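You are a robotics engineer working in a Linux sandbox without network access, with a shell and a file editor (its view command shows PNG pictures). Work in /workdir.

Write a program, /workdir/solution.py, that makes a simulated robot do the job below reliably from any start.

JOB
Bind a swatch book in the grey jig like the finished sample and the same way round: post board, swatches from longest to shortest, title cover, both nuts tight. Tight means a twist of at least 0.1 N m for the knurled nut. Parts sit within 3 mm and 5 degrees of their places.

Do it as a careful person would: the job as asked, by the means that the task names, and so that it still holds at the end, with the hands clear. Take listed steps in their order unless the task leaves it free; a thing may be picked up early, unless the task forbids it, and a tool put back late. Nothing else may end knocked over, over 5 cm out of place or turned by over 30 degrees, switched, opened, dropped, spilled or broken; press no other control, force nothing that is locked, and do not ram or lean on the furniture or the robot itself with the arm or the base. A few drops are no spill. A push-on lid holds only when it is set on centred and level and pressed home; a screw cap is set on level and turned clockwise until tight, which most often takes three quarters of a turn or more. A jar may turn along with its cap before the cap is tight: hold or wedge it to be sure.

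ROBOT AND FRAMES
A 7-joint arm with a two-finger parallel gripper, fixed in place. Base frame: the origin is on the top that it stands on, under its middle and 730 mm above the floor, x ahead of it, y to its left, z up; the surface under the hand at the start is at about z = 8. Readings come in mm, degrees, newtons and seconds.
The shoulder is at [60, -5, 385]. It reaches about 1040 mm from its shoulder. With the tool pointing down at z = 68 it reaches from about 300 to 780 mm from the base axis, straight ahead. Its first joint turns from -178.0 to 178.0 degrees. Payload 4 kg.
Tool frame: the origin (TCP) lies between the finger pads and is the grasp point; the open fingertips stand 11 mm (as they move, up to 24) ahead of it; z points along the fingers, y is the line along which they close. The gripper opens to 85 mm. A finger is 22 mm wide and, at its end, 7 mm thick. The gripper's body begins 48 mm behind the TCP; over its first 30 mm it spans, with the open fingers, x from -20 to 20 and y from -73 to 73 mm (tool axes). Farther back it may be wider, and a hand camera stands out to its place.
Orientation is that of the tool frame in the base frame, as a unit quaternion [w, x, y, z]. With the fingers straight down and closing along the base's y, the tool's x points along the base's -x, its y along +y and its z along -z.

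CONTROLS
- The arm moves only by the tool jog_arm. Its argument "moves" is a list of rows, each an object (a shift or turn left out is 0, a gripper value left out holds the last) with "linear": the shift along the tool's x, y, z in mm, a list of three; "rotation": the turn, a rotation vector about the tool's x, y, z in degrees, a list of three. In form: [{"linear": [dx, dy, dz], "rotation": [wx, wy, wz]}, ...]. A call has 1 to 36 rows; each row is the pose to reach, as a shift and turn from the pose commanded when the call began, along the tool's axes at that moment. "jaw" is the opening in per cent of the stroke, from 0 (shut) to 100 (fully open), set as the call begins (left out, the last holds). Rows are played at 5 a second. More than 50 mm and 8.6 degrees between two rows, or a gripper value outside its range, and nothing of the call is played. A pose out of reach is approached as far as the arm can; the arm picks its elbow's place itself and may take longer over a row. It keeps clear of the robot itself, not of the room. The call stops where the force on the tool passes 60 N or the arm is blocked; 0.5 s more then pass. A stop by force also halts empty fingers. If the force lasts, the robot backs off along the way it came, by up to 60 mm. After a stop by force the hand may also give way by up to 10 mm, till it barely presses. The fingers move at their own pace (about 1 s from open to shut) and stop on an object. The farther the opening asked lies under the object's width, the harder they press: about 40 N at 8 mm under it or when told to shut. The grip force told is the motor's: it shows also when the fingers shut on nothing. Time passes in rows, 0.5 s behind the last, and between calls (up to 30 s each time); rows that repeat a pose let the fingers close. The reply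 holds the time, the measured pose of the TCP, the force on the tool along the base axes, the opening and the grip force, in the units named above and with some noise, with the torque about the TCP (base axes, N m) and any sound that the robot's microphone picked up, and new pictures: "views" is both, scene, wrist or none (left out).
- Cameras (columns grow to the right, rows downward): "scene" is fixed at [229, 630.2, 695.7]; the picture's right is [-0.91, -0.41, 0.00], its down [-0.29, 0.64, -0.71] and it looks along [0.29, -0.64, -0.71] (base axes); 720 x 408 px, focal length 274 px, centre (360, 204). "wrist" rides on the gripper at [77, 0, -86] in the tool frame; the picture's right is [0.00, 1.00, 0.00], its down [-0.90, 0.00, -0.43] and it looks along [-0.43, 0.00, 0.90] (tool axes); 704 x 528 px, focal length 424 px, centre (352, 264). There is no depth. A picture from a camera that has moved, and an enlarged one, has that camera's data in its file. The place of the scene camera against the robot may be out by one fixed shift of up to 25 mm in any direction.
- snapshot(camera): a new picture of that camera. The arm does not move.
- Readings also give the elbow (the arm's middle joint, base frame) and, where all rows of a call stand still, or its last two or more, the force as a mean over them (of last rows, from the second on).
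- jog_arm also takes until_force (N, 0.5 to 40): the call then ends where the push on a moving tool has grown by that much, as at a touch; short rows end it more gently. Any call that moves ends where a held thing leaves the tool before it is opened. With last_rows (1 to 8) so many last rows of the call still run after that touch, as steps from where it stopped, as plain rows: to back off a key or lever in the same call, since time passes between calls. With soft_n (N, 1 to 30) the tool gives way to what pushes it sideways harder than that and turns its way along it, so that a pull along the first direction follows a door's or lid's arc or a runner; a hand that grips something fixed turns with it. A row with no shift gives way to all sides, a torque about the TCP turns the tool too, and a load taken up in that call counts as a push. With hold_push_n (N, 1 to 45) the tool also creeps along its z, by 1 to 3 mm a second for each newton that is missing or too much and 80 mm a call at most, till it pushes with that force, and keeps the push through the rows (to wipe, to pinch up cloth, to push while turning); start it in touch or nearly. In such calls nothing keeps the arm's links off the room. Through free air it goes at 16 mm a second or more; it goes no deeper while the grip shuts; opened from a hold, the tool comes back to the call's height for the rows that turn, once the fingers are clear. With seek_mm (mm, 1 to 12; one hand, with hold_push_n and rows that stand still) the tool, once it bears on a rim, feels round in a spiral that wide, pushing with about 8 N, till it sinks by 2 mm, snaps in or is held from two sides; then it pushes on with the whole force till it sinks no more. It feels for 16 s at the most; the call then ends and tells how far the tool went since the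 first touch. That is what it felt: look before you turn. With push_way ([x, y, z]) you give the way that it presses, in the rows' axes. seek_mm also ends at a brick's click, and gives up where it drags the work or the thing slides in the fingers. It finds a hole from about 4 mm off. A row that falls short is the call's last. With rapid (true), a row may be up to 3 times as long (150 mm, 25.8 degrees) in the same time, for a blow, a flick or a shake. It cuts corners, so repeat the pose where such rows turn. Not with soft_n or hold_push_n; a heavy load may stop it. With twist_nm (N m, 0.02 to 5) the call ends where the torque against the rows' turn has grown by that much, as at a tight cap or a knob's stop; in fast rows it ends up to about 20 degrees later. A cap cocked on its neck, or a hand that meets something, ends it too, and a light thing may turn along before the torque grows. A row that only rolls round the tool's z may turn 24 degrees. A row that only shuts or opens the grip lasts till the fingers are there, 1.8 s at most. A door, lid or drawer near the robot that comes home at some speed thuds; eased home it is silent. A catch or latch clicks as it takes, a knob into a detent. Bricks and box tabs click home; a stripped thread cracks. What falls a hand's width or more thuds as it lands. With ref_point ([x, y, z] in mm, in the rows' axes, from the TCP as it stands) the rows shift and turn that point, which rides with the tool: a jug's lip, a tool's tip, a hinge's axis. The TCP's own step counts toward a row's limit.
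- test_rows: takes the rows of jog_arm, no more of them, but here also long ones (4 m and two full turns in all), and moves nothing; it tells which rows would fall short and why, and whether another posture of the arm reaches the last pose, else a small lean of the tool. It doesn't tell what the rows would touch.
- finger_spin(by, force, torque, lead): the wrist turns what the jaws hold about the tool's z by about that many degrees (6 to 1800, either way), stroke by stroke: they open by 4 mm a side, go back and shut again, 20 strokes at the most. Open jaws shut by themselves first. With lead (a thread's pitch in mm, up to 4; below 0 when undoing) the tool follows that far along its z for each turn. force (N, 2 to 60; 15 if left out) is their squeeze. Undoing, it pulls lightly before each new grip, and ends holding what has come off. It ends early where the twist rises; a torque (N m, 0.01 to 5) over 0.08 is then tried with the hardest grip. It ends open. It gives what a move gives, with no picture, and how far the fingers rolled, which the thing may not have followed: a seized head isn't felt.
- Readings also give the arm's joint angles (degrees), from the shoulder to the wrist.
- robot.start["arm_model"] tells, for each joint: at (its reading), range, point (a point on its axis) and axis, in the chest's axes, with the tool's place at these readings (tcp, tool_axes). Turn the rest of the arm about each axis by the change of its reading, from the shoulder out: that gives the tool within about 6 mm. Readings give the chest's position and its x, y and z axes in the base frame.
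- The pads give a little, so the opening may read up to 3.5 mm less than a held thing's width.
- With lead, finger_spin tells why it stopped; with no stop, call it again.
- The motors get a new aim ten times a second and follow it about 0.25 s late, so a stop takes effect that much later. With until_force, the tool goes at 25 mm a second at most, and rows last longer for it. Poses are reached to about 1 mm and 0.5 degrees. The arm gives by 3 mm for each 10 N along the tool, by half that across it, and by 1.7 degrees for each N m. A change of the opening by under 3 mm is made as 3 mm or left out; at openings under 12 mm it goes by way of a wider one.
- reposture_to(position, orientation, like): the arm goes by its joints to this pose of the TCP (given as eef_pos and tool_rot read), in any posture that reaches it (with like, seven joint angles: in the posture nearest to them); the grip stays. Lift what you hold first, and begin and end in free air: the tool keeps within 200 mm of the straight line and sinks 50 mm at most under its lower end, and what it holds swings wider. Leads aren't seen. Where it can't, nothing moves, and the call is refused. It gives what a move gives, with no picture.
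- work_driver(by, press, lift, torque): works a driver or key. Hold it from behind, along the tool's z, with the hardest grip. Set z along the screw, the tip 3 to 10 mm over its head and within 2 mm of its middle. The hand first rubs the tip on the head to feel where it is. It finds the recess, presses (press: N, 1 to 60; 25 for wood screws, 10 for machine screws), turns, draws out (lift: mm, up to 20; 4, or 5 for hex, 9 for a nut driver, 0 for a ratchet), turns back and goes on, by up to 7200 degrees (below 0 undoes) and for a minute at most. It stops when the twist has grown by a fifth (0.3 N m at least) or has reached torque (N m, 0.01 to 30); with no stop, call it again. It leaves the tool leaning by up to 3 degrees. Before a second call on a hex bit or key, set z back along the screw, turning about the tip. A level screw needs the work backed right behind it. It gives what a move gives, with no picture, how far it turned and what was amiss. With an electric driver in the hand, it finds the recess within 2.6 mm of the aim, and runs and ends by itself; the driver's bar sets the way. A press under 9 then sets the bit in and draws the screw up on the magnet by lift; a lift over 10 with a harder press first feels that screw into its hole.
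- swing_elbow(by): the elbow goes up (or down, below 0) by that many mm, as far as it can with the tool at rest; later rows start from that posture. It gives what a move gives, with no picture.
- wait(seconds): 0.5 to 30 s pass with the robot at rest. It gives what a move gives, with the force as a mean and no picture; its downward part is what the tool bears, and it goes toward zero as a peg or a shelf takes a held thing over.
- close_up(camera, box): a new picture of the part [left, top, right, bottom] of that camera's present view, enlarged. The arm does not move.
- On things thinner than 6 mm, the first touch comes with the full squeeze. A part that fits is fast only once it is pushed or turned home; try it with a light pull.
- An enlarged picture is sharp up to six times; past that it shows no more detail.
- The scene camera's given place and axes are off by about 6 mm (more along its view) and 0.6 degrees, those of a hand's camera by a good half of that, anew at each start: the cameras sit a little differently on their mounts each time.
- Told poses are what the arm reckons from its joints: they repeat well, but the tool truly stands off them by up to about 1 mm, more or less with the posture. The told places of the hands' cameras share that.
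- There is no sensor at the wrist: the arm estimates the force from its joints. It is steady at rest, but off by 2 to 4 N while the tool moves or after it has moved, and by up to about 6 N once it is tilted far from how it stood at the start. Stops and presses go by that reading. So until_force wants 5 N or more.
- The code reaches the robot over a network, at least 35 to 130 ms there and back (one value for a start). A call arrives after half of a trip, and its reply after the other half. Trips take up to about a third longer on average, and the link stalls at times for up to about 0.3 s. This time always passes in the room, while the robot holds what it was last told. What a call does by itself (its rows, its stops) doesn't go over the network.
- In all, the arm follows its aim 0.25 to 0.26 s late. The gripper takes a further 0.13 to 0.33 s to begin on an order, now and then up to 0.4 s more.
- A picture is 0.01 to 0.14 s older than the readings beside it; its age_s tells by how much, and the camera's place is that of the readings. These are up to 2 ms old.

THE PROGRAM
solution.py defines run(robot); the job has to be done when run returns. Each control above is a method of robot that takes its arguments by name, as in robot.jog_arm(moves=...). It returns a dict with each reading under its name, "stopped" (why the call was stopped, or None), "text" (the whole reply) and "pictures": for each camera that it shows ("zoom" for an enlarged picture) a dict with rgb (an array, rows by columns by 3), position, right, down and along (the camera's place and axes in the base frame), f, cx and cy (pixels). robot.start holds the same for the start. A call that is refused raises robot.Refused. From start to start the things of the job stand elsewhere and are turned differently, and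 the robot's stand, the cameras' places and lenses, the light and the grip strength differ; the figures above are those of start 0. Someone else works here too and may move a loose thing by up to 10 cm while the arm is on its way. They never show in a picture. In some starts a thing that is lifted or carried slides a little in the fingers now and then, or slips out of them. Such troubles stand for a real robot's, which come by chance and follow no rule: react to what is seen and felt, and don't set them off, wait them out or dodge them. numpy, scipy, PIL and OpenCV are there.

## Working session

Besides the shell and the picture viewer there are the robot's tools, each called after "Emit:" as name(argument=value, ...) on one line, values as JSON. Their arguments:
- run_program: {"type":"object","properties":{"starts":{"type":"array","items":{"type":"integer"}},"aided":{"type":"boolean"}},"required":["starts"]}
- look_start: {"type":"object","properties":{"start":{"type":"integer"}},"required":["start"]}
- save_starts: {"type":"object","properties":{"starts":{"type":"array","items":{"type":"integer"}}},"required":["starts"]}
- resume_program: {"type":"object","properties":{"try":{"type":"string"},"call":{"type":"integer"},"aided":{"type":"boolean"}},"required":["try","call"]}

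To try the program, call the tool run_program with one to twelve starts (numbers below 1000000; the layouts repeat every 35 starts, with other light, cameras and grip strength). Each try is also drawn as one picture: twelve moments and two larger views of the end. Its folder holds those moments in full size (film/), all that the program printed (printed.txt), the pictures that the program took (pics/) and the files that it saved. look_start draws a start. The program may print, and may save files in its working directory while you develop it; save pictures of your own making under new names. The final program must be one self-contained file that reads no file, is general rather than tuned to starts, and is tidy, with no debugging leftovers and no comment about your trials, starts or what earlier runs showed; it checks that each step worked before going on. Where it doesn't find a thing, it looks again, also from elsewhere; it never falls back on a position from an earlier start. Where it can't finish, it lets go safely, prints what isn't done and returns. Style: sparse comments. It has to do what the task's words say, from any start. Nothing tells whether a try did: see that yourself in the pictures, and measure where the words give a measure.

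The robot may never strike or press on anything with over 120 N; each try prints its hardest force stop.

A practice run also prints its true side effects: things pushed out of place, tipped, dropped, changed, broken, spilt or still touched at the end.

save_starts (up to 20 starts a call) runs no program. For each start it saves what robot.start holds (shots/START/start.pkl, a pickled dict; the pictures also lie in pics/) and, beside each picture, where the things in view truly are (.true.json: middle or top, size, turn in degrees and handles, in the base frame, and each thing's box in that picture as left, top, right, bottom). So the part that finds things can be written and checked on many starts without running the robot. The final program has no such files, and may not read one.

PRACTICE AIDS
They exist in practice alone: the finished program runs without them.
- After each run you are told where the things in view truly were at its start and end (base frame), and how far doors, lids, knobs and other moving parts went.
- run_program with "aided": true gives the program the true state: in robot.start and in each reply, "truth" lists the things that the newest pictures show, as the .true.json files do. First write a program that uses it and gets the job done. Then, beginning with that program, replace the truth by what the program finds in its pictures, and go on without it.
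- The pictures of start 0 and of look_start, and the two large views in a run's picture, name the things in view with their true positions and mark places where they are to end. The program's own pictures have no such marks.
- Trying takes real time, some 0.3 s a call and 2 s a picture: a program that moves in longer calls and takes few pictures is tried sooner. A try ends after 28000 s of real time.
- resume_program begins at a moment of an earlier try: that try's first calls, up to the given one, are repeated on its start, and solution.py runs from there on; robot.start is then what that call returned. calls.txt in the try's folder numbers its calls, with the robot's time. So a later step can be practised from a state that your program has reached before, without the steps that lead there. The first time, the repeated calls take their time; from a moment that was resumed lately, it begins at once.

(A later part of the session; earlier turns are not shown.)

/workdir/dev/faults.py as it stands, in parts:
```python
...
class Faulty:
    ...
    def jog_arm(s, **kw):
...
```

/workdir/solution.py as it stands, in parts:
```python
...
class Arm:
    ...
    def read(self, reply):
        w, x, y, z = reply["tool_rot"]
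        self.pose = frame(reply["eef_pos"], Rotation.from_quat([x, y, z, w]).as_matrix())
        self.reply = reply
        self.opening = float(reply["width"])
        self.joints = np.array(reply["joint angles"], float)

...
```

View /tmp/insp/d.png

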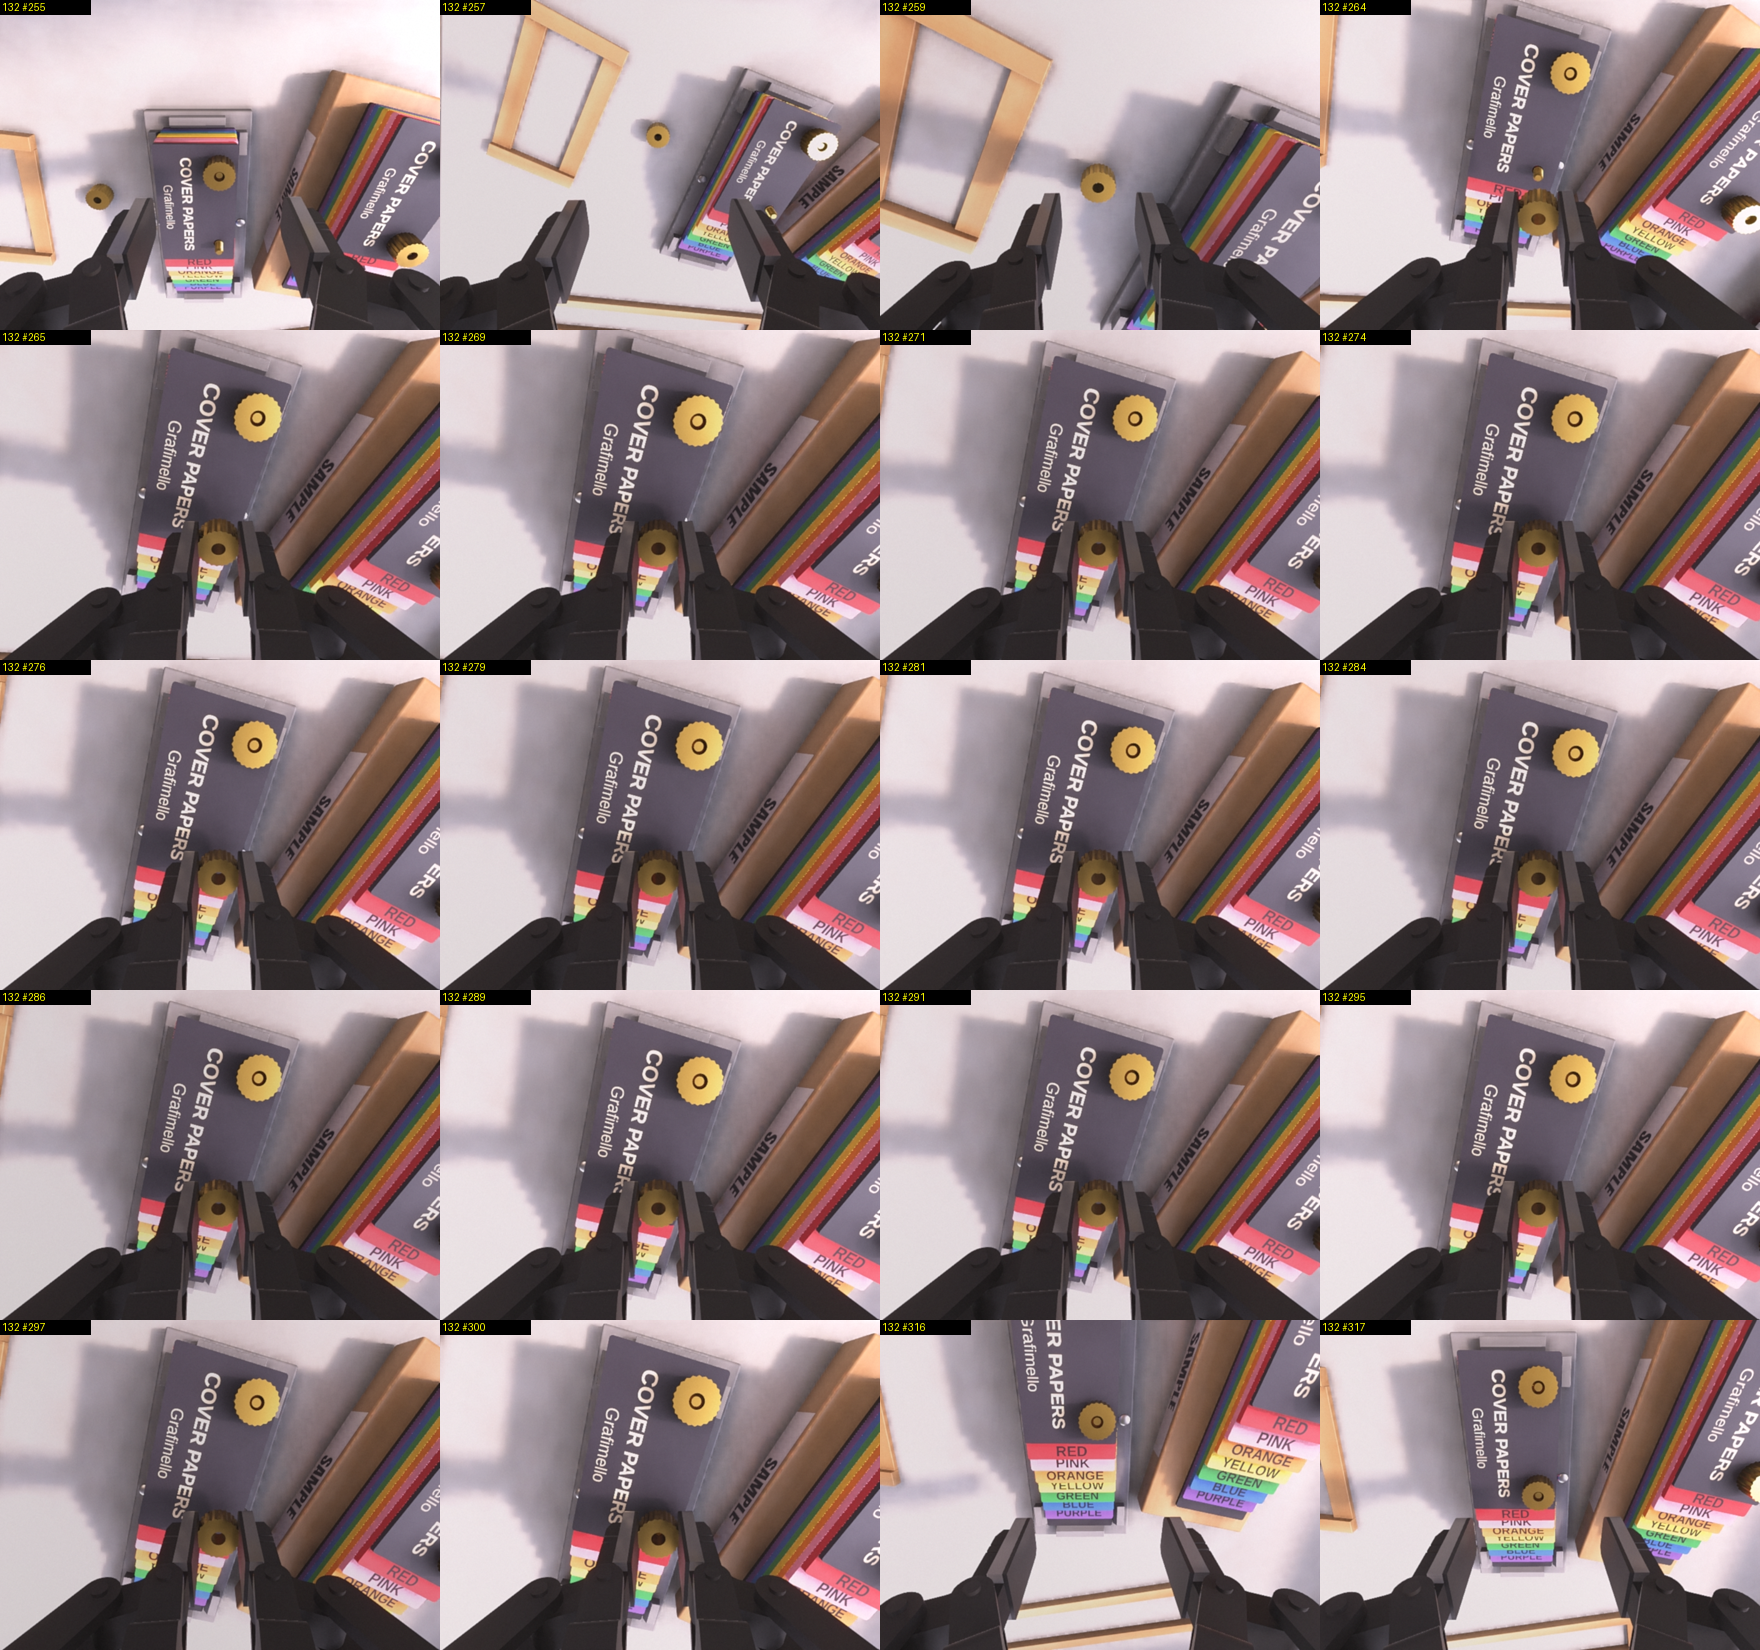

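View /tmp/insp/e.png

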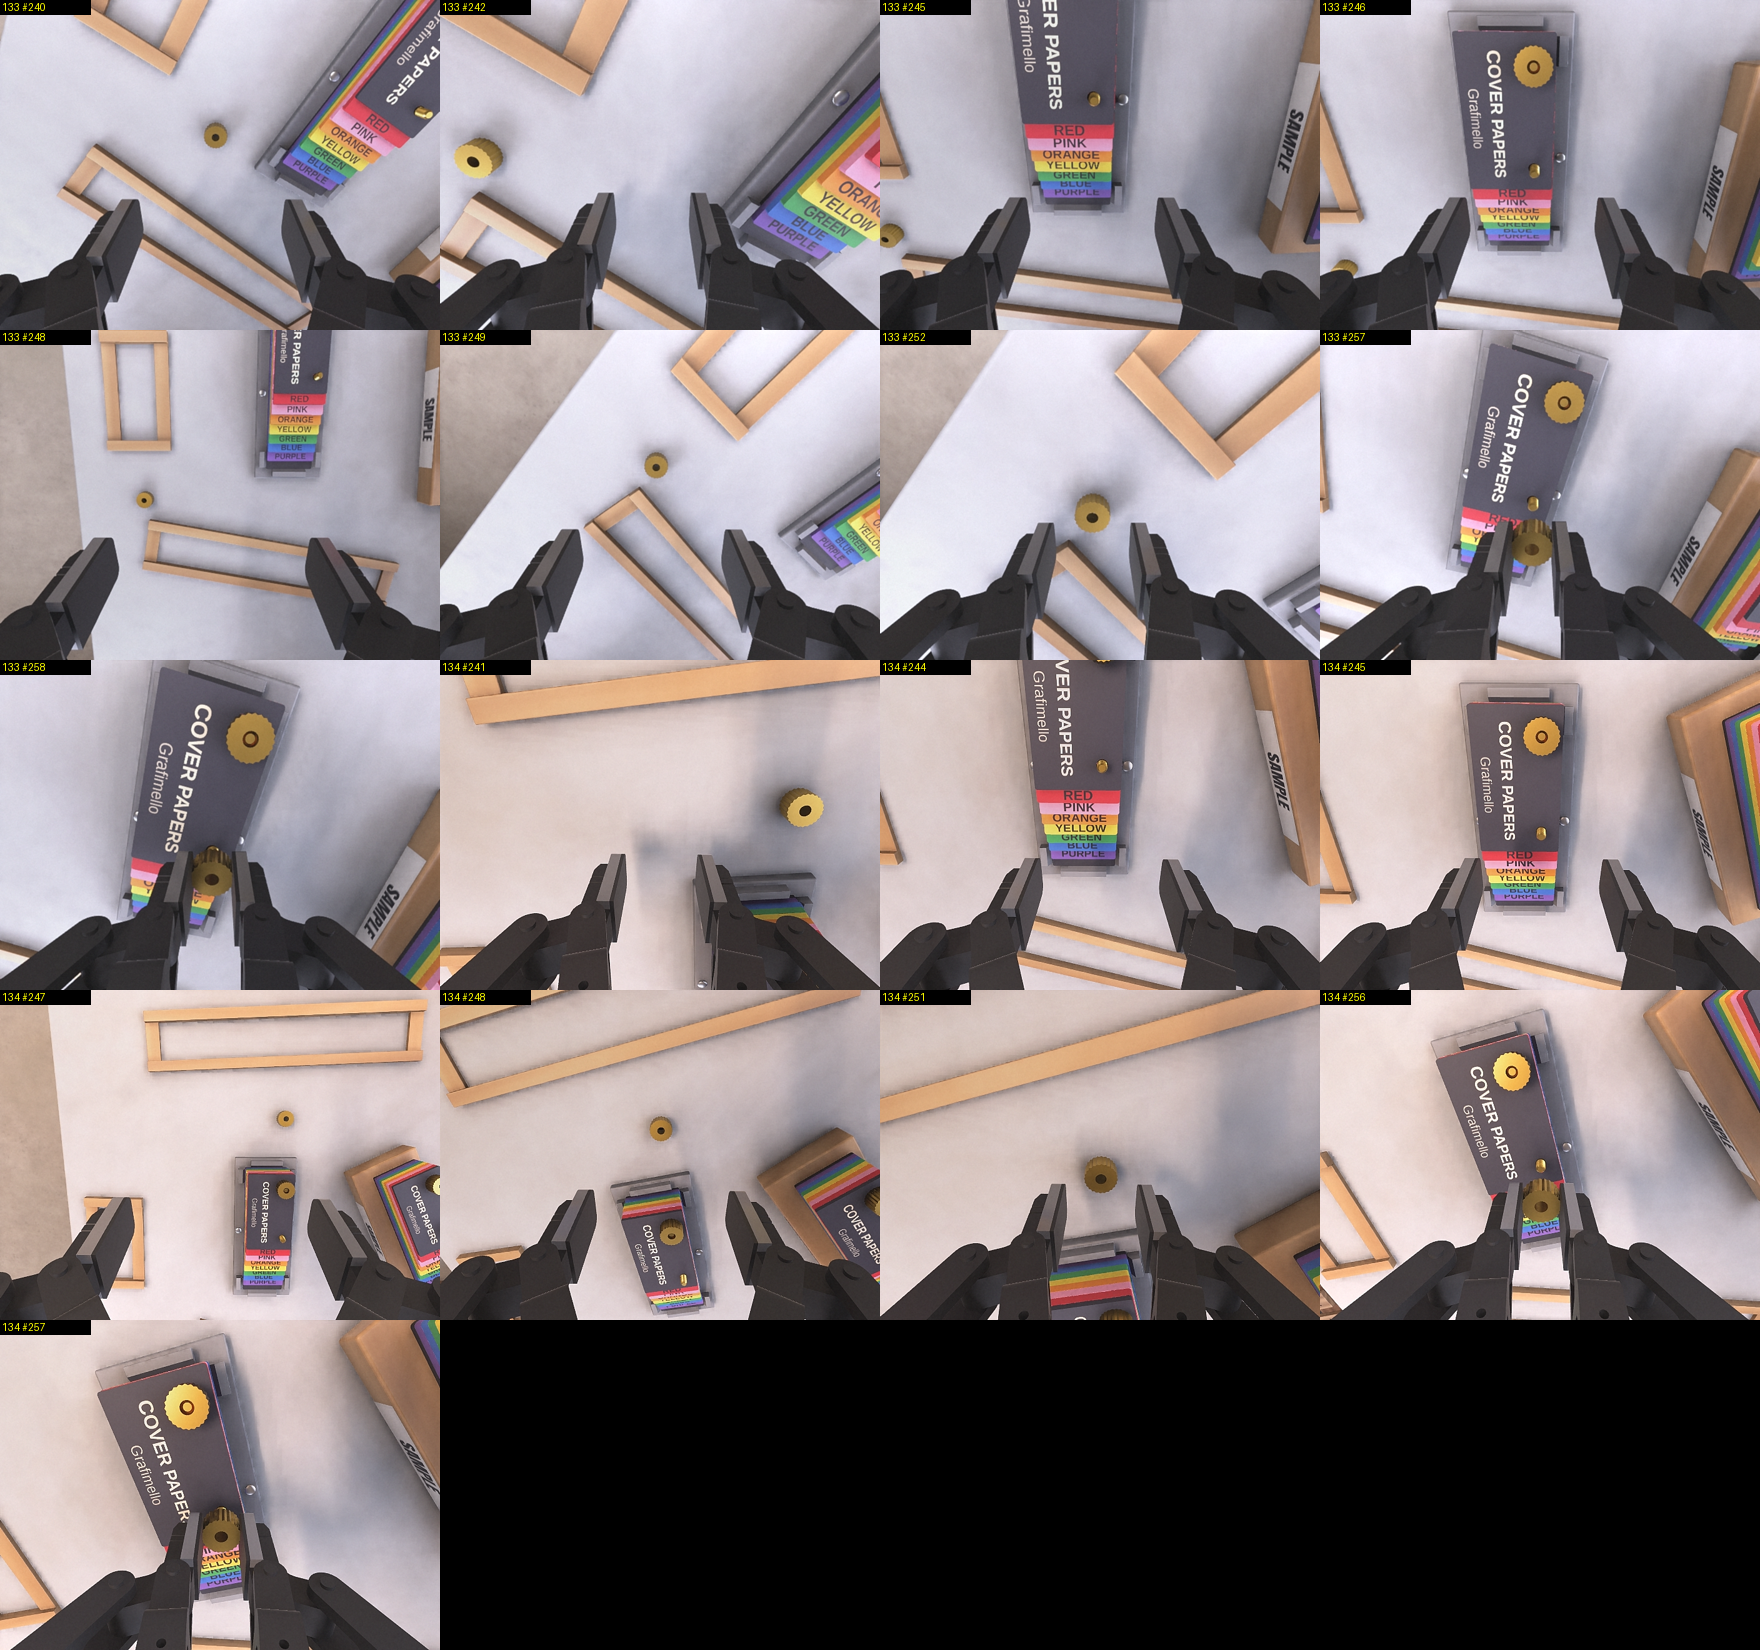

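```bash
cd /workdir; grep -nE "^(PITCH|TWIST|NUT_DOWN|NUT_OPENING|TRIES)|PITCH,|TWIST,.*=" solution.py; cat > dev/twist2.py <<'E'
# practice only: prints the reply resumed from; at the end of a try, tests both nuts against rising torques
import numpy as np
from scipy.spatial.transform import Rotation
def run(robot):
    r = robot.start
    print("RESUMED:", r.get("text", "")[:700])
    if r["eef_pos"][2] < 130:
        return
    def rot(r):
        w, x, y, z = r["tool_rot"]; return Rotation.from_quat([x, y, z, w]).as_matrix()
    def go(r, p, n=6, **kw):
        d = rot(r).T @ (np.array(p) - r["eef_pos"])
        return robot.jog_arm(moves=[{"linear": (d * min(1, (k + 1) / n)).tolist()} for k in range(n + 3)], **kw)
    home = np.array(r["eef_pos"])
    x = 480 if home[0] < 515 or 545 < home[0] < 560 else 530
    other = home + ((62, 0, 0) if abs(home[0] - x - 9) < 5 else (-62, 0, 0))
    for p in (home, other):
        r = go(r, p, jaw=40); r = go(r, p - (0, 0, 115), 10)
        for torque in (0.1, 0.15, 0.2):
            r = robot.finger_spin(by=90, force=15, torque=torque, lead=1.0)
            print(np.round(p), torque, "| stopped:", r["stopped"], "|", r["text"][:420].replace("\n", " "))
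        r = robot.jog_arm(moves=[{"linear": [0, 0, 0]}] * 5, jaw=40)
        r = go(r, p)
E
cp dev/twist2.py solution.py; ls runs/064_start103; cat runs/065_start100/printed.txt; tail -3 runs/076_start129/calls.txt
```

```text
958:PITCH = 1.0
1360:TRIES = 10
1363:NUT_OPENING = 30.0
1365:NUT_DOWN = 2.2
1367:TWIST = 0.25
calls.txt
film
film.png
pics
printed.txt
solution.py
width 19.9 twist [0.42, 0.31, 0.43, 0.44, 0.5, 0.49] drop on opening 0.17
width 19.1 twist [0.17, -0.01, 0.08, 0.12, -0.01, -0.03] drop on opening -0.06
286 1363.1 s jog_arm
287 1364.0 s jog_arm
288 1365.5 s jog_arm
```

Emit:
resume_program(try="076_start129", call=288)

```text
start 129: the program ran to its end; ended at 1470 s after 14 calls; force stops 0; side effects: none; picture: runs/077_start129/film.png
truly, at the start (base frame, mm): post board middle [462.0, 276.0, 30.0], turned 177.0 degrees; paper swatch middle [242.0, 119.0, 10.0], turned 179.0 degrees; paper swatch middle [695.0, 179.0, 10.0], turned 173.0 degrees; paper swatch middle [245.0, 287.0, 10.0], turned 179.0 degrees; paper swatch middle [675.0, 12.0, 10.0], turned 173.0 degrees; paper swatch middle [240.0, 35.0, 10.0], turned 179.0 degrees; paper swatch middle [704.0, 262.0, 10.0], turned 173.0 degrees; paper swatch middle [685.0, 95.0, 10.0], turned 173.0 degrees; title cover middle [243.0, 203.0, 10.0], turned 179.0 degrees; knurled nut middle [552.0, 74.0, 6.0], turned 113.0 degrees; knurled nut middle [367.0, 344.0, 6.0], turned -78.0 degrees; slat rest middle [480.0, 320.0, 4.0], turned -180.0 degrees; slat rest middle [690.0, 137.0, 4.0], turned 173.0 degrees; slat rest middle [242.0, 161.0, 4.0], turned 179.0 degrees; finished sample middle [431.0, -61.0, 37.0], turned -157.0 degrees
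truly, at the end (base frame, mm): post board middle [480.0, 140.0, 31.0], turned 180.0 degrees; paper swatch middle [485.0, 140.0, 13.0], turned 180.0 degrees; paper swatch middle [491.0, 140.0, 18.0], turned -180.0 degrees; paper swatch middle [495.0, 140.0, 22.0], turned 180.0 degrees; paper swatch middle [500.0, 140.0, 27.0], turned 180.0 degrees; paper swatch middle [506.0, 140.0, 31.0], turned 179.0 degrees; paper swatch middle [510.0, 140.0, 36.0], turned 179.0 degrees; paper swatch middle [515.0, 140.0, 40.0], turned 179.0 degrees; title cover middle [520.0, 140.0, 44.0], turned 179.0 degrees; knurled nut middle [551.0, 125.0, 51.0], turned 42.0 degrees; knurled nut middle [489.0, 125.0, 51.0], turned -126.0 degrees; slat rest middle [690.0, 137.0, 4.0], turned 173.0 degrees; finished sample middle [431.0, -61.0, 37.0], turned -157.0 degrees; slat rest middle [480.0, 320.0, 4.0], turned 180.0 degrees; slat rest middle [242.0, 161.0, 4.0], turned 179.0 degrees
truly, parts that move: second left window handle turns from 0 (shut) to 90 (open) degrees: 0 at the start, 0 to 0 on the way, 0 at the end; second left window sash turns from 0 (shut) to 80 (open) degrees: 0 at the start, 0 to 0 on the way, 0 at the end
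[0.0, 1.0, 0.0], [0.0, 0.0, 1.0]] fingers rolled: 2.0 strokes
[488. 124. 187.] 0.15 | stopped: the twist at the wrist rose to the torque asked for | t: 1393.9 eef_pos: [488.7, 124.4, 71.6] tool_rot: [-0.002, 0.876, -0.483, -0.001] force: [-1.9, -1.5, 0.2] mean force: [-1.74, -1.47, 0.2] ft_torque: [0.31, -0.13, -0.07] width: 29.6 gripper_force: 0.0 joint angles: [25.4, 48.6, 14.2, 107.3, -24.3, 27.1, -51.8] elbow: [347.9, 130.9, 662.0] chest position: [0.2, -0.1, 384.9] chest axes: [[1.0, 0.0, 0.0], [0.0, 1.0, 0.0], [0.0, 0.0, 1.0]] fingers rolled: 2.0 strokes: 2
[488. 124. 187.] 0.2 | stopped: None | t: 1402.9 eef_pos: [488.3, 124.7, 71.7] tool_rot: [0.001, -0.277, 0.961, 0.0] force: [-2.3, -0.2, 0.4] mean force: [-2.5, -0.33, 0.33] ft_torque: [0.11, -0.25, -0.08] width: 30.1 gripper_force: 0.1 joint angles: [39.7, 52.9, 36.1, 108.0, -51.6, 36.9, -118.6] elbow: [324.1, 211.0, 635.1] chest position: [0.2, -0.1, 384.9] chest axes: [[1.0, 0.0, 0.0], [0.0, 1.0, 0.0], [0.0, 0.0, 1.0]] fingers rolled: 90.0 strokes: 2
[550. 124. 187.] 0.1 | stopped: the twist at the wrist rose to the torque asked for | t: 1423.9 eef_pos: [550.5, 124.8, 72.4] tool_rot: [0.001, -0.278, 0.961, 0.0] force: [0.2, -1.3, -2.1] mean force: [0.26, -1.36, -2.07] ft_torque: [0.25, 0.21, 0.0] width: 30.7 gripper_force: 0.1 joint angles: [36.9, 57.3, 38.0, 95.4, -47.5, 44.7, -123.9] elbow: [348.8, 209.0, 609.1] chest position: [0.2, -0.1, 384.9] chest axes: [[1.0, 0.0, 0.0], [0.0, 1.0, 0.0], [0.0, 0.0, 1.0]] fingers rolled: 0.0 strokes: 2 stopp
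[550. 124. 187.] 0.15 | stopped: the twist at the wrist rose to the torque asked for | t: 1442.2 eef_pos: [550.2, 124.6, 72.3] tool_rot: [0.001, -0.037, 0.999, -0.001] force: [-2.0, -1.7, 2.4] mean force: [-1.96, -1.66, 2.43] ft_torque: [0.29, -0.2, 0.06] width: 30.4 gripper_force: 0.0 joint angles: [40.0, 59.3, 43.8, 95.6, -53.1, 48.0, -148.1] elbow: [344.1, 228.1, 595.9] chest position: [0.2, -0.1, 384.9] chest axes: [[1.0, 0.0, 0.0], [0.0, 1.0, 0.0], [0.0, 0.0, 1.0]] fingers rolled: 22.0 strokes: 2 
[550. 124. 187.] 0.2 | stopped: None | t: 1465.6 eef_pos: [550.8, 124.7, 73.3] tool_rot: [0.001, -0.294, 0.956, 0.0] force: [-2.6, -2.3, 0.8] mean force: [-2.76, -2.29, 0.76] ft_torque: [0.2, -0.35, -0.12] width: 29.6 gripper_force: 0.0 joint angles: [36.1, 56.8, 36.7, 95.3, -46.3, 44.0, -122.8] elbow: [349.9, 202.9, 612.0] chest position: [0.2, -0.1, 384.9] chest axes: [[1.0, 0.0, 0.0], [0.0, 1.0, 0.0], [0.0, 0.0, 1.0]] fingers rolled: 90.0 strokes: 2
```

```bash
cd /workdir; cut -c1-110 runs/077_start129/printed.txt; grep -o "fingers rolled.*" runs/077_start129/printed.txt; printf 'def run(robot):\n    robot.jog_arm(moves=[{"linear": [0, 0, 0]}], views="wrist")\n' > solution.py
```

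```text
RESUMED: t: 1365.5
eef_pos: [488.4, 124.5, 187.3]
tool_rot: [-0.002, 0.894, -0.447, 0.0]
force: [-1.6, 0.0, -0.1]
ft_torque: [0.12, -0.17, -0.15]
width: 34.4
gripper_force: 0.1
joint angles: [29.2, 35.0, 19.5, 104.8, -16.7, 42.8, -53.7]
elbow: [275.0, 113.9, 728.1]
joints allow a turn about the tool's z of: [160.0, -300.0]
chest position: [0.2, -0.1, 384.9]
chest axes: [[1.0, 0.0, 0.0], [0.0, 1.0, 0.0], [0.0, 0.0, 1.0]]
[488. 124. 187.] 0.1 | stopped: the twist at the wrist rose to the torque asked for | t: 1382.5 eef_pos: [488.
[488. 124. 187.] 0.15 | stopped: the twist at the wrist rose to the torque asked for | t: 1393.9 eef_pos: [488
[488. 124. 187.] 0.2 | stopped: None | t: 1402.9 eef_pos: [488.3, 124.7, 71.7] tool_rot: [0.001, -0.277, 0.961
[550. 124. 187.] 0.1 | stopped: the twist at the wrist rose to the torque asked for | t: 1423.9 eef_pos: [550.
[550. 124. 187.] 0.15 | stopped: the twist at the wrist rose to the torque asked for | t: 1442.2 eef_pos: [550
[550. 124. 187.] 0.2 | stopped: None | t: 1465.6 eef_pos: [550.8, 124.7, 73.3] tool_rot: [0.001, -0.294, 0.956
fingers rolled: 2.0 strokes
fingers rolled: 2.0 strokes: 2
fingers rolled: 90.0 strokes: 2
fingers rolled: 0.0 strokes: 2 stopp
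fingers rolled: 22.0 strokes: 2 
fingers rolled: 90.0 strokes: 2
```

Emit:
resume_program(try="076_start129", call=288)

```text
start 129: the program ran to its end; ended at 1366 s after 1 calls; force stops 0; side effects: none; picture: runs/078_start129/film.png
truly, at the start (base frame, mm): post board middle [462.0, 276.0, 30.0], turned 177.0 degrees; paper swatch middle [242.0, 119.0, 10.0], turned 179.0 degrees; paper swatch middle [695.0, 179.0, 10.0], turned 173.0 degrees; paper swatch middle [245.0, 287.0, 10.0], turned 179.0 degrees; paper swatch middle [675.0, 12.0, 10.0], turned 173.0 degrees; paper swatch middle [240.0, 35.0, 10.0], turned 179.0 degrees; paper swatch middle [704.0, 262.0, 10.0], turned 173.0 degrees; paper swatch middle [685.0, 95.0, 10.0], turned 173.0 degrees; title cover middle [243.0, 203.0, 10.0], turned 179.0 degrees; knurled nut middle [552.0, 74.0, 6.0], turned 113.0 degrees; knurled nut middle [367.0, 344.0, 6.0], turned -78.0 degrees; slat rest middle [480.0, 320.0, 4.0], turned -180.0 degrees; slat rest middle [690.0, 137.0, 4.0], turned 173.0 degrees; slat rest middle [242.0, 161.0, 4.0], turned 179.0 degrees; finished sample middle [431.0, -61.0, 37.0], turned -157.0 degrees
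truly, at the end (base frame, mm): post board middle [480.0, 140.0, 31.0], turned 180.0 degrees; paper swatch middle [485.0, 140.0, 13.0], turned 180.0 degrees; paper swatch middle [490.0, 140.0, 18.0], turned -180.0 degrees; paper swatch middle [495.0, 140.0, 22.0], turned 180.0 degrees; paper swatch middle [500.0, 140.0, 27.0], turned 180.0 degrees; paper swatch middle [505.0, 140.0, 31.0], turned 179.0 degrees; paper swatch middle [510.0, 140.0, 36.0], turned 179.0 degrees; paper swatch middle [514.0, 140.0, 40.0], turned 179.0 degrees; title cover middle [520.0, 140.0, 44.0], turned 179.0 degrees; knurled nut middle [551.0, 125.0, 51.0], turned 42.0 degrees; knurled nut middle [489.0, 125.0, 51.0], turned -126.0 degrees; finished sample middle [431.0, -61.0, 37.0], turned -157.0 degrees; slat rest middle [480.0, 320.0, 4.0], turned 180.0 degrees; slat rest middle [690.0, 137.0, 4.0], turned 173.0 degrees; slat rest middle [242.0, 161.0, 4.0], turned 179.0 degrees
```

```bash
cd /workdir; python3 - <<'E'
s=open('dev/twist2.py').read()
s=s.replace('    print("RESUMED:", r.get("text", "")[:700])\n','').replace('(0.1, 0.15, 0.2)','(0.1, 0.15)')
s=s.replace('''print(np.round(p), torque, "| stopped:", r["stopped"], "|", r["text"][:420].replace("\\n", " "))''','''print(np.round(p), torque, "|", r["stopped"], "| rolled", r["text"].split("fingers rolled:")[1].split()[0])''')
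open('dev/twist3.py','w').write(s); print(s)
E
cp dev/twist3.py solution.py; for d in runs/076_*; do echo $d $(tail -1 $d/calls.txt); done
```

```text
# practice only: prints the reply resumed from; at the end of a try, tests both nuts against rising torques
import numpy as np
from scipy.spatial.transform import Rotation
def run(robot):
    r = robot.start
    if r["eef_pos"][2] < 130:
        return
    def rot(r):
        w, x, y, z = r["tool_rot"]; return Rotation.from_quat([x, y, z, w]).as_matrix()
    def go(r, p, n=6, **kw):
        d = rot(r).T @ (np.array(p) - r["eef_pos"])
        return robot.jog_arm(moves=[{"linear": (d * min(1, (k + 1) / n)).tolist()} for k in range(n + 3)], **kw)
    home = np.array(r["eef_pos"])
    x = 480 if home[0] < 515 or 545 < home[0] < 560 else 530
    other = home + ((62, 0, 0) if abs(home[0] - x - 9) < 5 else (-62, 0, 0))
    for p in (home, other):
        r = go(r, p, jaw=40); r = go(r, p - (0, 0, 115), 10)
        for torque in (0.1, 0.15):
            r = robot.finger_spin(by=90, force=15, torque=torque, lead=1.0)
            print(np.round(p), torque, "|", r["stopped"], "| rolled", r["text"].split("fingers rolled:")[1].split()[0])
        r = robot.jog_arm(moves=[{"linear": [0, 0, 0]}] * 5, jaw=40)
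        r = go(r, p)

runs/076_start124 248 878.6 s jog_arm
runs/076_start125 245 803.8 s jog_arm
runs/076_start126 243 820.1 s jog_arm
runs/076_start127 255 835.6 s jog_arm
runs/076_start128 254 845.7 s jog_arm
runs/076_start129 288 1365.5 s jog_arm
runs/076_start130 244 834.1 s jog_arm
runs/076_start131 253 840.1 s jog_arm
runs/076_start132 290 937.7 s jog_arm
runs/076_start133 252 859.3 s jog_arm
runs/076_start134 253 832.0 s jog_arm
```

View /tmp/insp/f.png

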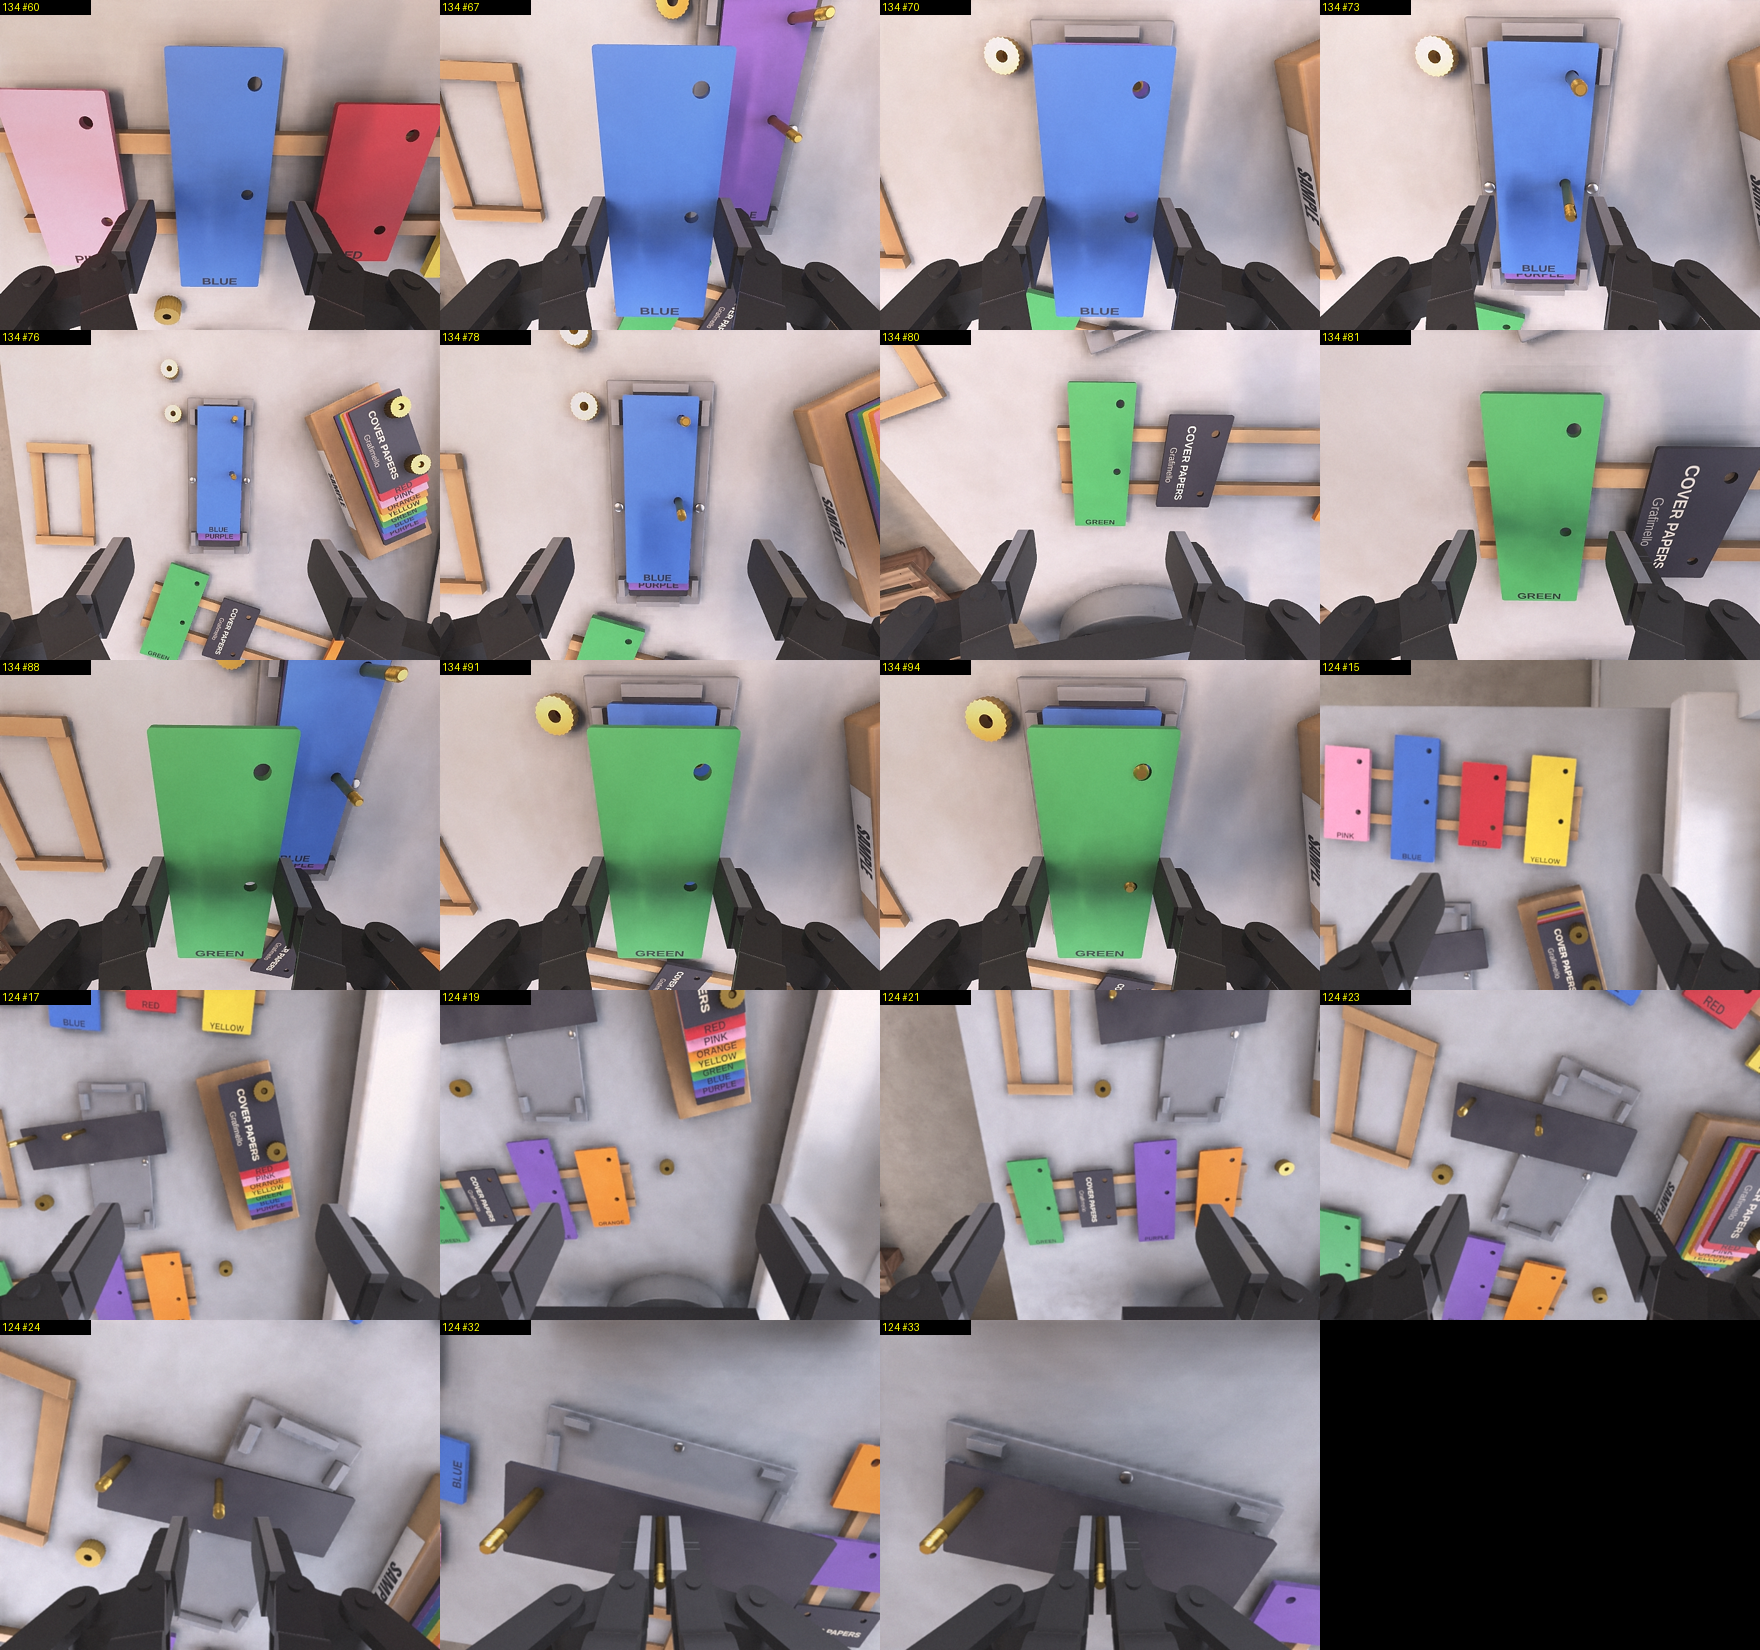

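Emit:
resume_program(try="076_start124", call=248)

```text
start 124: the program ran to its end; ended at 947 s after 12 calls; force stops 0; side effects: none; picture: runs/079_start124/film.png
truly, at the start (base frame, mm): post board middle [507.0, 167.0, 31.0], turned -82.0 degrees; paper swatch middle [275.0, 171.0, 10.0], turned -174.0 degrees; paper swatch middle [713.0, 166.0, 10.0], turned 175.0 degrees; paper swatch middle [257.0, 338.0, 10.0], turned -174.0 degrees; paper swatch middle [699.0, -2.0, 10.0], turned 175.0 degrees; paper swatch middle [284.0, 87.0, 10.0], turned -174.0 degrees; paper swatch middle [719.0, 249.0, 10.0], turned 175.0 degrees; paper swatch middle [706.0, 82.0, 10.0], turned 175.0 degrees; title cover middle [266.0, 254.0, 10.0], turned -174.0 degrees; knurled nut middle [421.0, 247.0, 6.0], turned -65.0 degrees; knurled nut middle [318.0, 1.0, 6.0], turned -97.0 degrees; slat rest middle [480.0, 320.0, 4.0], turned -180.0 degrees; slat rest middle [271.0, 213.0, 4.0], turned -174.0 degrees
truly, at the end (base frame, mm): post board middle [480.0, 140.0, 31.0], turned -180.0 degrees; paper swatch middle [485.0, 140.0, 13.0], turned -180.0 degrees; paper swatch middle [489.0, 139.0, 18.0], turned -180.0 degrees; paper swatch middle [494.0, 140.0, 22.0], turned -180.0 degrees; paper swatch middle [500.0, 139.0, 27.0], turned -180.0 degrees; paper swatch middle [505.0, 139.0, 31.0], turned -180.0 degrees; paper swatch middle [510.0, 140.0, 36.0], turned -180.0 degrees; paper swatch middle [515.0, 140.0, 40.0], turned -180.0 degrees; title cover middle [520.0, 140.0, 44.0], turned -180.0 degrees; knurled nut middle [489.0, 125.0, 51.0], turned -106.0 degrees; knurled nut middle [551.0, 125.0, 51.0], turned -112.0 degrees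; finished sample middle [497.0, -27.0, 37.0], turned -165.0 degrees; slat rest middle [709.0, 124.0, 4.0], turned 175.0 degrees; slat rest middle [480.0, 320.0, 4.0], turned -180.0 degrees; slat rest middle [271.0, 213.0, 4.0], turned -174.0 degrees
truly, parts that move: second left window sash turns from 0 (shut) to 80 (open) degrees: 0 at the start, 0 to 0 on the way, 0 at the end
[490. 123. 187.] 0.1 | the twist at the wrist rose to the torque asked for | rolled 1.0
[490. 123. 187.] 0.15 | the twist at the wrist rose to the torque asked for | rolled 2.0
[552. 123. 187.] 0.1 | the twist at the wrist rose to the torque asked for | rolled 2.0
[552. 123. 187.] 0.15 | the twist at the wrist rose to the torque asked for | rolled 2.0
```

Emit:
resume_program(try="076_start125", call=245)

```text
start 125: the program ran to its end; ended at 870 s after 12 calls; force stops 0; side effects: none; picture: runs/080_start125/film.png
truly, at the start (base frame, mm): post board middle [483.0, 235.0, 27.0], turned 95.0 degrees; paper swatch middle [217.0, 126.0, 10.0], turned 172.0 degrees; paper swatch middle [697.0, 174.0, 10.0], turned -177.0 degrees; paper swatch middle [239.0, 293.0, 10.0], turned 172.0 degrees; paper swatch middle [705.0, 6.0, 10.0], turned -177.0 degrees; paper swatch middle [206.0, 43.0, 10.0], turned 172.0 degrees; paper swatch middle [693.0, 258.0, 10.0], turned -177.0 degrees; paper swatch middle [701.0, 90.0, 10.0], turned -177.0 degrees; title cover middle [228.0, 210.0, 10.0], turned 172.0 degrees; knurled nut middle [592.0, 61.0, 6.0], turned -129.0 degrees; knurled nut middle [445.0, -6.0, 6.0], turned -63.0 degrees; finished sample middle [418.0, -103.0, 37.0], turned 169.0 degrees; slat rest middle [699.0, 132.0, 4.0], turned -177.0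 degrees; second left window handle middle [235.0, -279.0, 447.0], turned to 0.0 degrees (shut 0.0, open 90.0); slat rest middle [481.0, 290.0, 4.0], turned -176.0 degrees; second left window sash middle [489.0, -353.0, 585.0], turned to 0.0 degrees (shut 0.0, open 80.0)
truly, at the end (base frame, mm): post board middle [480.0, 90.0, 31.0], turned 180.0 degrees; paper swatch middle [485.0, 90.0, 13.0], turned 180.0 degrees; paper swatch middle [490.0, 90.0, 18.0], turned 180.0 degrees; paper swatch middle [496.0, 90.0, 22.0], turned 180.0 degrees; paper swatch middle [500.0, 90.0, 27.0], turned 180.0 degrees; paper swatch middle [505.0, 90.0, 31.0], turned -180.0 degrees; paper swatch middle [510.0, 90.0, 36.0], turned 180.0 degrees; paper swatch middle [515.0, 90.0, 40.0], turned 180.0 degrees; title cover middle [521.0, 90.0, 44.0], turned 180.0 degrees; knurled nut middle [551.0, 75.0, 51.0], turned -122.0 degrees; knurled nut middle [489.0, 75.0, 51.0], turned -74.0 degrees; slat rest middle [699.0, 132.0, 4.0], turned -177.0 degrees; finished sample middle [418.0, -103.0, 37.0], turned 169.0 degrees; slat rest middle [481.0, 290.0, 4.0], turned -176.0 degrees; slat rest middle [223.0, 168.0, 4.0], turned 172.0 degrees
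truly, parts that move: second left window handle turns from 0 (shut) to 90 (open) degrees: 0 at the start, 0 to 0 on the way, 0 at the end; second left window sash turns from 0 (shut) to 80 (open) degrees: 0 at the start, 0 to 0 on the way, 0 at the end
[489.  76. 187.] 0.1 | the twist at the wrist rose to the torque asked for | rolled 2.0
[489.  76. 187.] 0.15 | the twist at the wrist rose to the torque asked for | rolled 2.0
[551.  76. 187.] 0.1 | the twist at the wrist rose to the torque asked for | rolled 2.0
[551.  76. 187.] 0.15 | the twist at the wrist rose to the torque asked for | rolled 2.0
```

Emit:
resume_program(try="076_start126", call=243)

```text
start 126: the program ran to its end; ended at 887 s after 12 calls; force stops 0; side effects: none; picture: runs/081_start126/film.png
truly, at the start (base frame, mm): post board middle [599.0, 199.0, 31.0], turned -119.0 degrees; paper swatch middle [309.0, 77.0, 10.0], turned 165.0 degrees; paper swatch middle [753.0, 136.0, 10.0], turned 176.0 degrees; paper swatch middle [352.0, 240.0, 10.0], turned 165.0 degrees; paper swatch middle [740.0, -31.0, 10.0], turned 176.0 degrees; paper swatch middle [287.0, -4.0, 10.0], turned 165.0 degrees; paper swatch middle [759.0, 220.0, 10.0], turned 176.0 degrees; paper swatch middle [747.0, 52.0, 10.0], turned 176.0 degrees; title cover middle [330.0, 159.0, 10.0], turned 165.0 degrees; knurled nut middle [408.0, -159.0, 6.0], turned -46.0 degrees; knurled nut middle [604.0, 104.0, 6.0], turned 127.0 degrees; slat rest middle [530.0, 220.0, 4.0], turned 180.0 degrees; slat rest middle [320.0, 118.0, 4.0], turned 165.0 degrees
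truly, at the end (base frame, mm): post board middle [530.0, 40.0, 31.0], turned -180.0 degrees; paper swatch middle [535.0, 40.0, 13.0], turned -180.0 degrees; paper swatch middle [540.0, 40.0, 18.0], turned -180.0 degrees; paper swatch middle [546.0, 40.0, 22.0], turned -180.0 degrees; paper swatch middle [551.0, 40.0, 27.0], turned 180.0 degrees; paper swatch middle [556.0, 40.0, 31.0], turned -180.0 degrees; paper swatch middle [561.0, 40.0, 36.0], turned -180.0 degrees; paper swatch middle [566.0, 41.0, 40.0], turned -180.0 degrees; title cover middle [571.0, 40.0, 44.0], turned -180.0 degrees; knurled nut middle [539.0, 25.0, 51.0], turned -53.0 degrees; knurled nut middle [601.0, 25.0, 51.0], turned 38.0 degrees; finished sample middle [546.0, -104.0, 37.0], turned -156.0 degrees; slat rest middle [750.0, 94.0, 4.0], turned 176.0 degrees; slat rest middle [530.0, 220.0, 4.0], turned -180.0 degrees; slat rest middle [320.0, 118.0, 4.0], turned 165.0 degrees
truly, parts that move: second left window handle turns from 0 (shut) to 90 (open) degrees: 0 at the start, 0 to 0 on the way, 0 at the end
[540.  26. 187.] 0.1 | the twist at the wrist rose to the torque asked for | rolled 1.0
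[540.  26. 187.] 0.15 | the twist at the wrist rose to the torque asked for | rolled 2.0
[602.  26. 187.] 0.1 | the twist at the wrist rose to the torque asked for | rolled 0.0
[602.  26. 187.] 0.15 | the twist at the wrist rose to the torque asked for | rolled 1.0
```

Emit:
resume_program(try="076_start127", call=255)

```text
start 127: the program ran to its end; ended at 903 s after 12 calls; force stops 0; side effects: none; picture: runs/082_start127/film.png
truly, at the start (base frame, mm): post board middle [543.0, 329.0, 31.0], turned -156.0 degrees; paper swatch middle [312.0, 150.0, 10.0], turned -177.0 degrees; paper swatch middle [738.0, 209.0, 10.0], turned -164.0 degrees; paper swatch middle [304.0, 318.0, 10.0], turned -177.0 degrees; paper swatch middle [783.0, 47.0, 10.0], turned -164.0 degrees; paper swatch middle [316.0, 66.0, 10.0], turned -177.0 degrees; paper swatch middle [715.0, 290.0, 10.0], turned -164.0 degrees; paper swatch middle [760.0, 128.0, 10.0], turned -164.0 degrees; title cover middle [308.0, 234.0, 10.0], turned -177.0 degrees; knurled nut middle [611.0, 78.0, 6.0], turned 84.0 degrees; knurled nut middle [597.0, 227.0, 6.0], turned 176.0 degrees; second left window handle middle [285.0, -229.0, 447.0], turned to 0.0 degrees (shut 0.0, open 90.0); finished sample middle [511.0, 4.0, 37.0], turned -178.0 degrees; second left window sash middle [539.0, -303.0, 585.0], turned to 0.0 degrees (shut 0.0, open 80.0)
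truly, at the end (base frame, mm): post board middle [530.0, 140.0, 31.0], turned 180.0 degrees; paper swatch middle [535.0, 140.0, 13.0], turned -180.0 degrees; paper swatch middle [540.0, 140.0, 18.0], turned 180.0 degrees; paper swatch middle [545.0, 140.0, 22.0], turned 180.0 degrees; paper swatch middle [550.0, 139.0, 27.0], turned 180.0 degrees; paper swatch middle [555.0, 140.0, 31.0], turned 180.0 degrees; paper swatch middle [560.0, 140.0, 36.0], turned 180.0 degrees; paper swatch middle [564.0, 140.0, 40.0], turned 180.0 degrees; title cover middle [570.0, 140.0, 44.0], turned -179.0 degrees; knurled nut middle [601.0, 125.0, 51.0], turned 111.0 degrees; knurled nut middle [539.0, 125.0, 51.0], turned 146.0 degrees; finished sample middle [511.0, 4.0, 37.0], turned -178.0 degrees; slat rest middle [749.0, 168.0, 4.0], turned -164.0 degrees; slat rest middle [530.0, 320.0, 4.0], turned 180.0 degrees; slat rest middle [310.0, 192.0, 4.0], turned -177.0 degrees
truly, parts that move: second left window handle turns from 0 (shut) to 90 (open) degrees: 0 at the start, 0 to 0 on the way, 0 at the end; second left window sash turns from 0 (shut) to 80 (open) degrees: 0 at the start, 0 to 0 on the way, 0 at the end
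[538. 125. 188.] 0.1 | the twist at the wrist rose to the torque asked for | rolled 1.0
[538. 125. 188.] 0.15 | the twist at the wrist rose to the torque asked for | rolled 2.0
[600. 125. 188.] 0.1 | the twist at the wrist rose to the torque asked for | rolled 0.0
[600. 125. 188.] 0.15 | the twist at the wrist rose to the torque asked for | rolled 1.0
```

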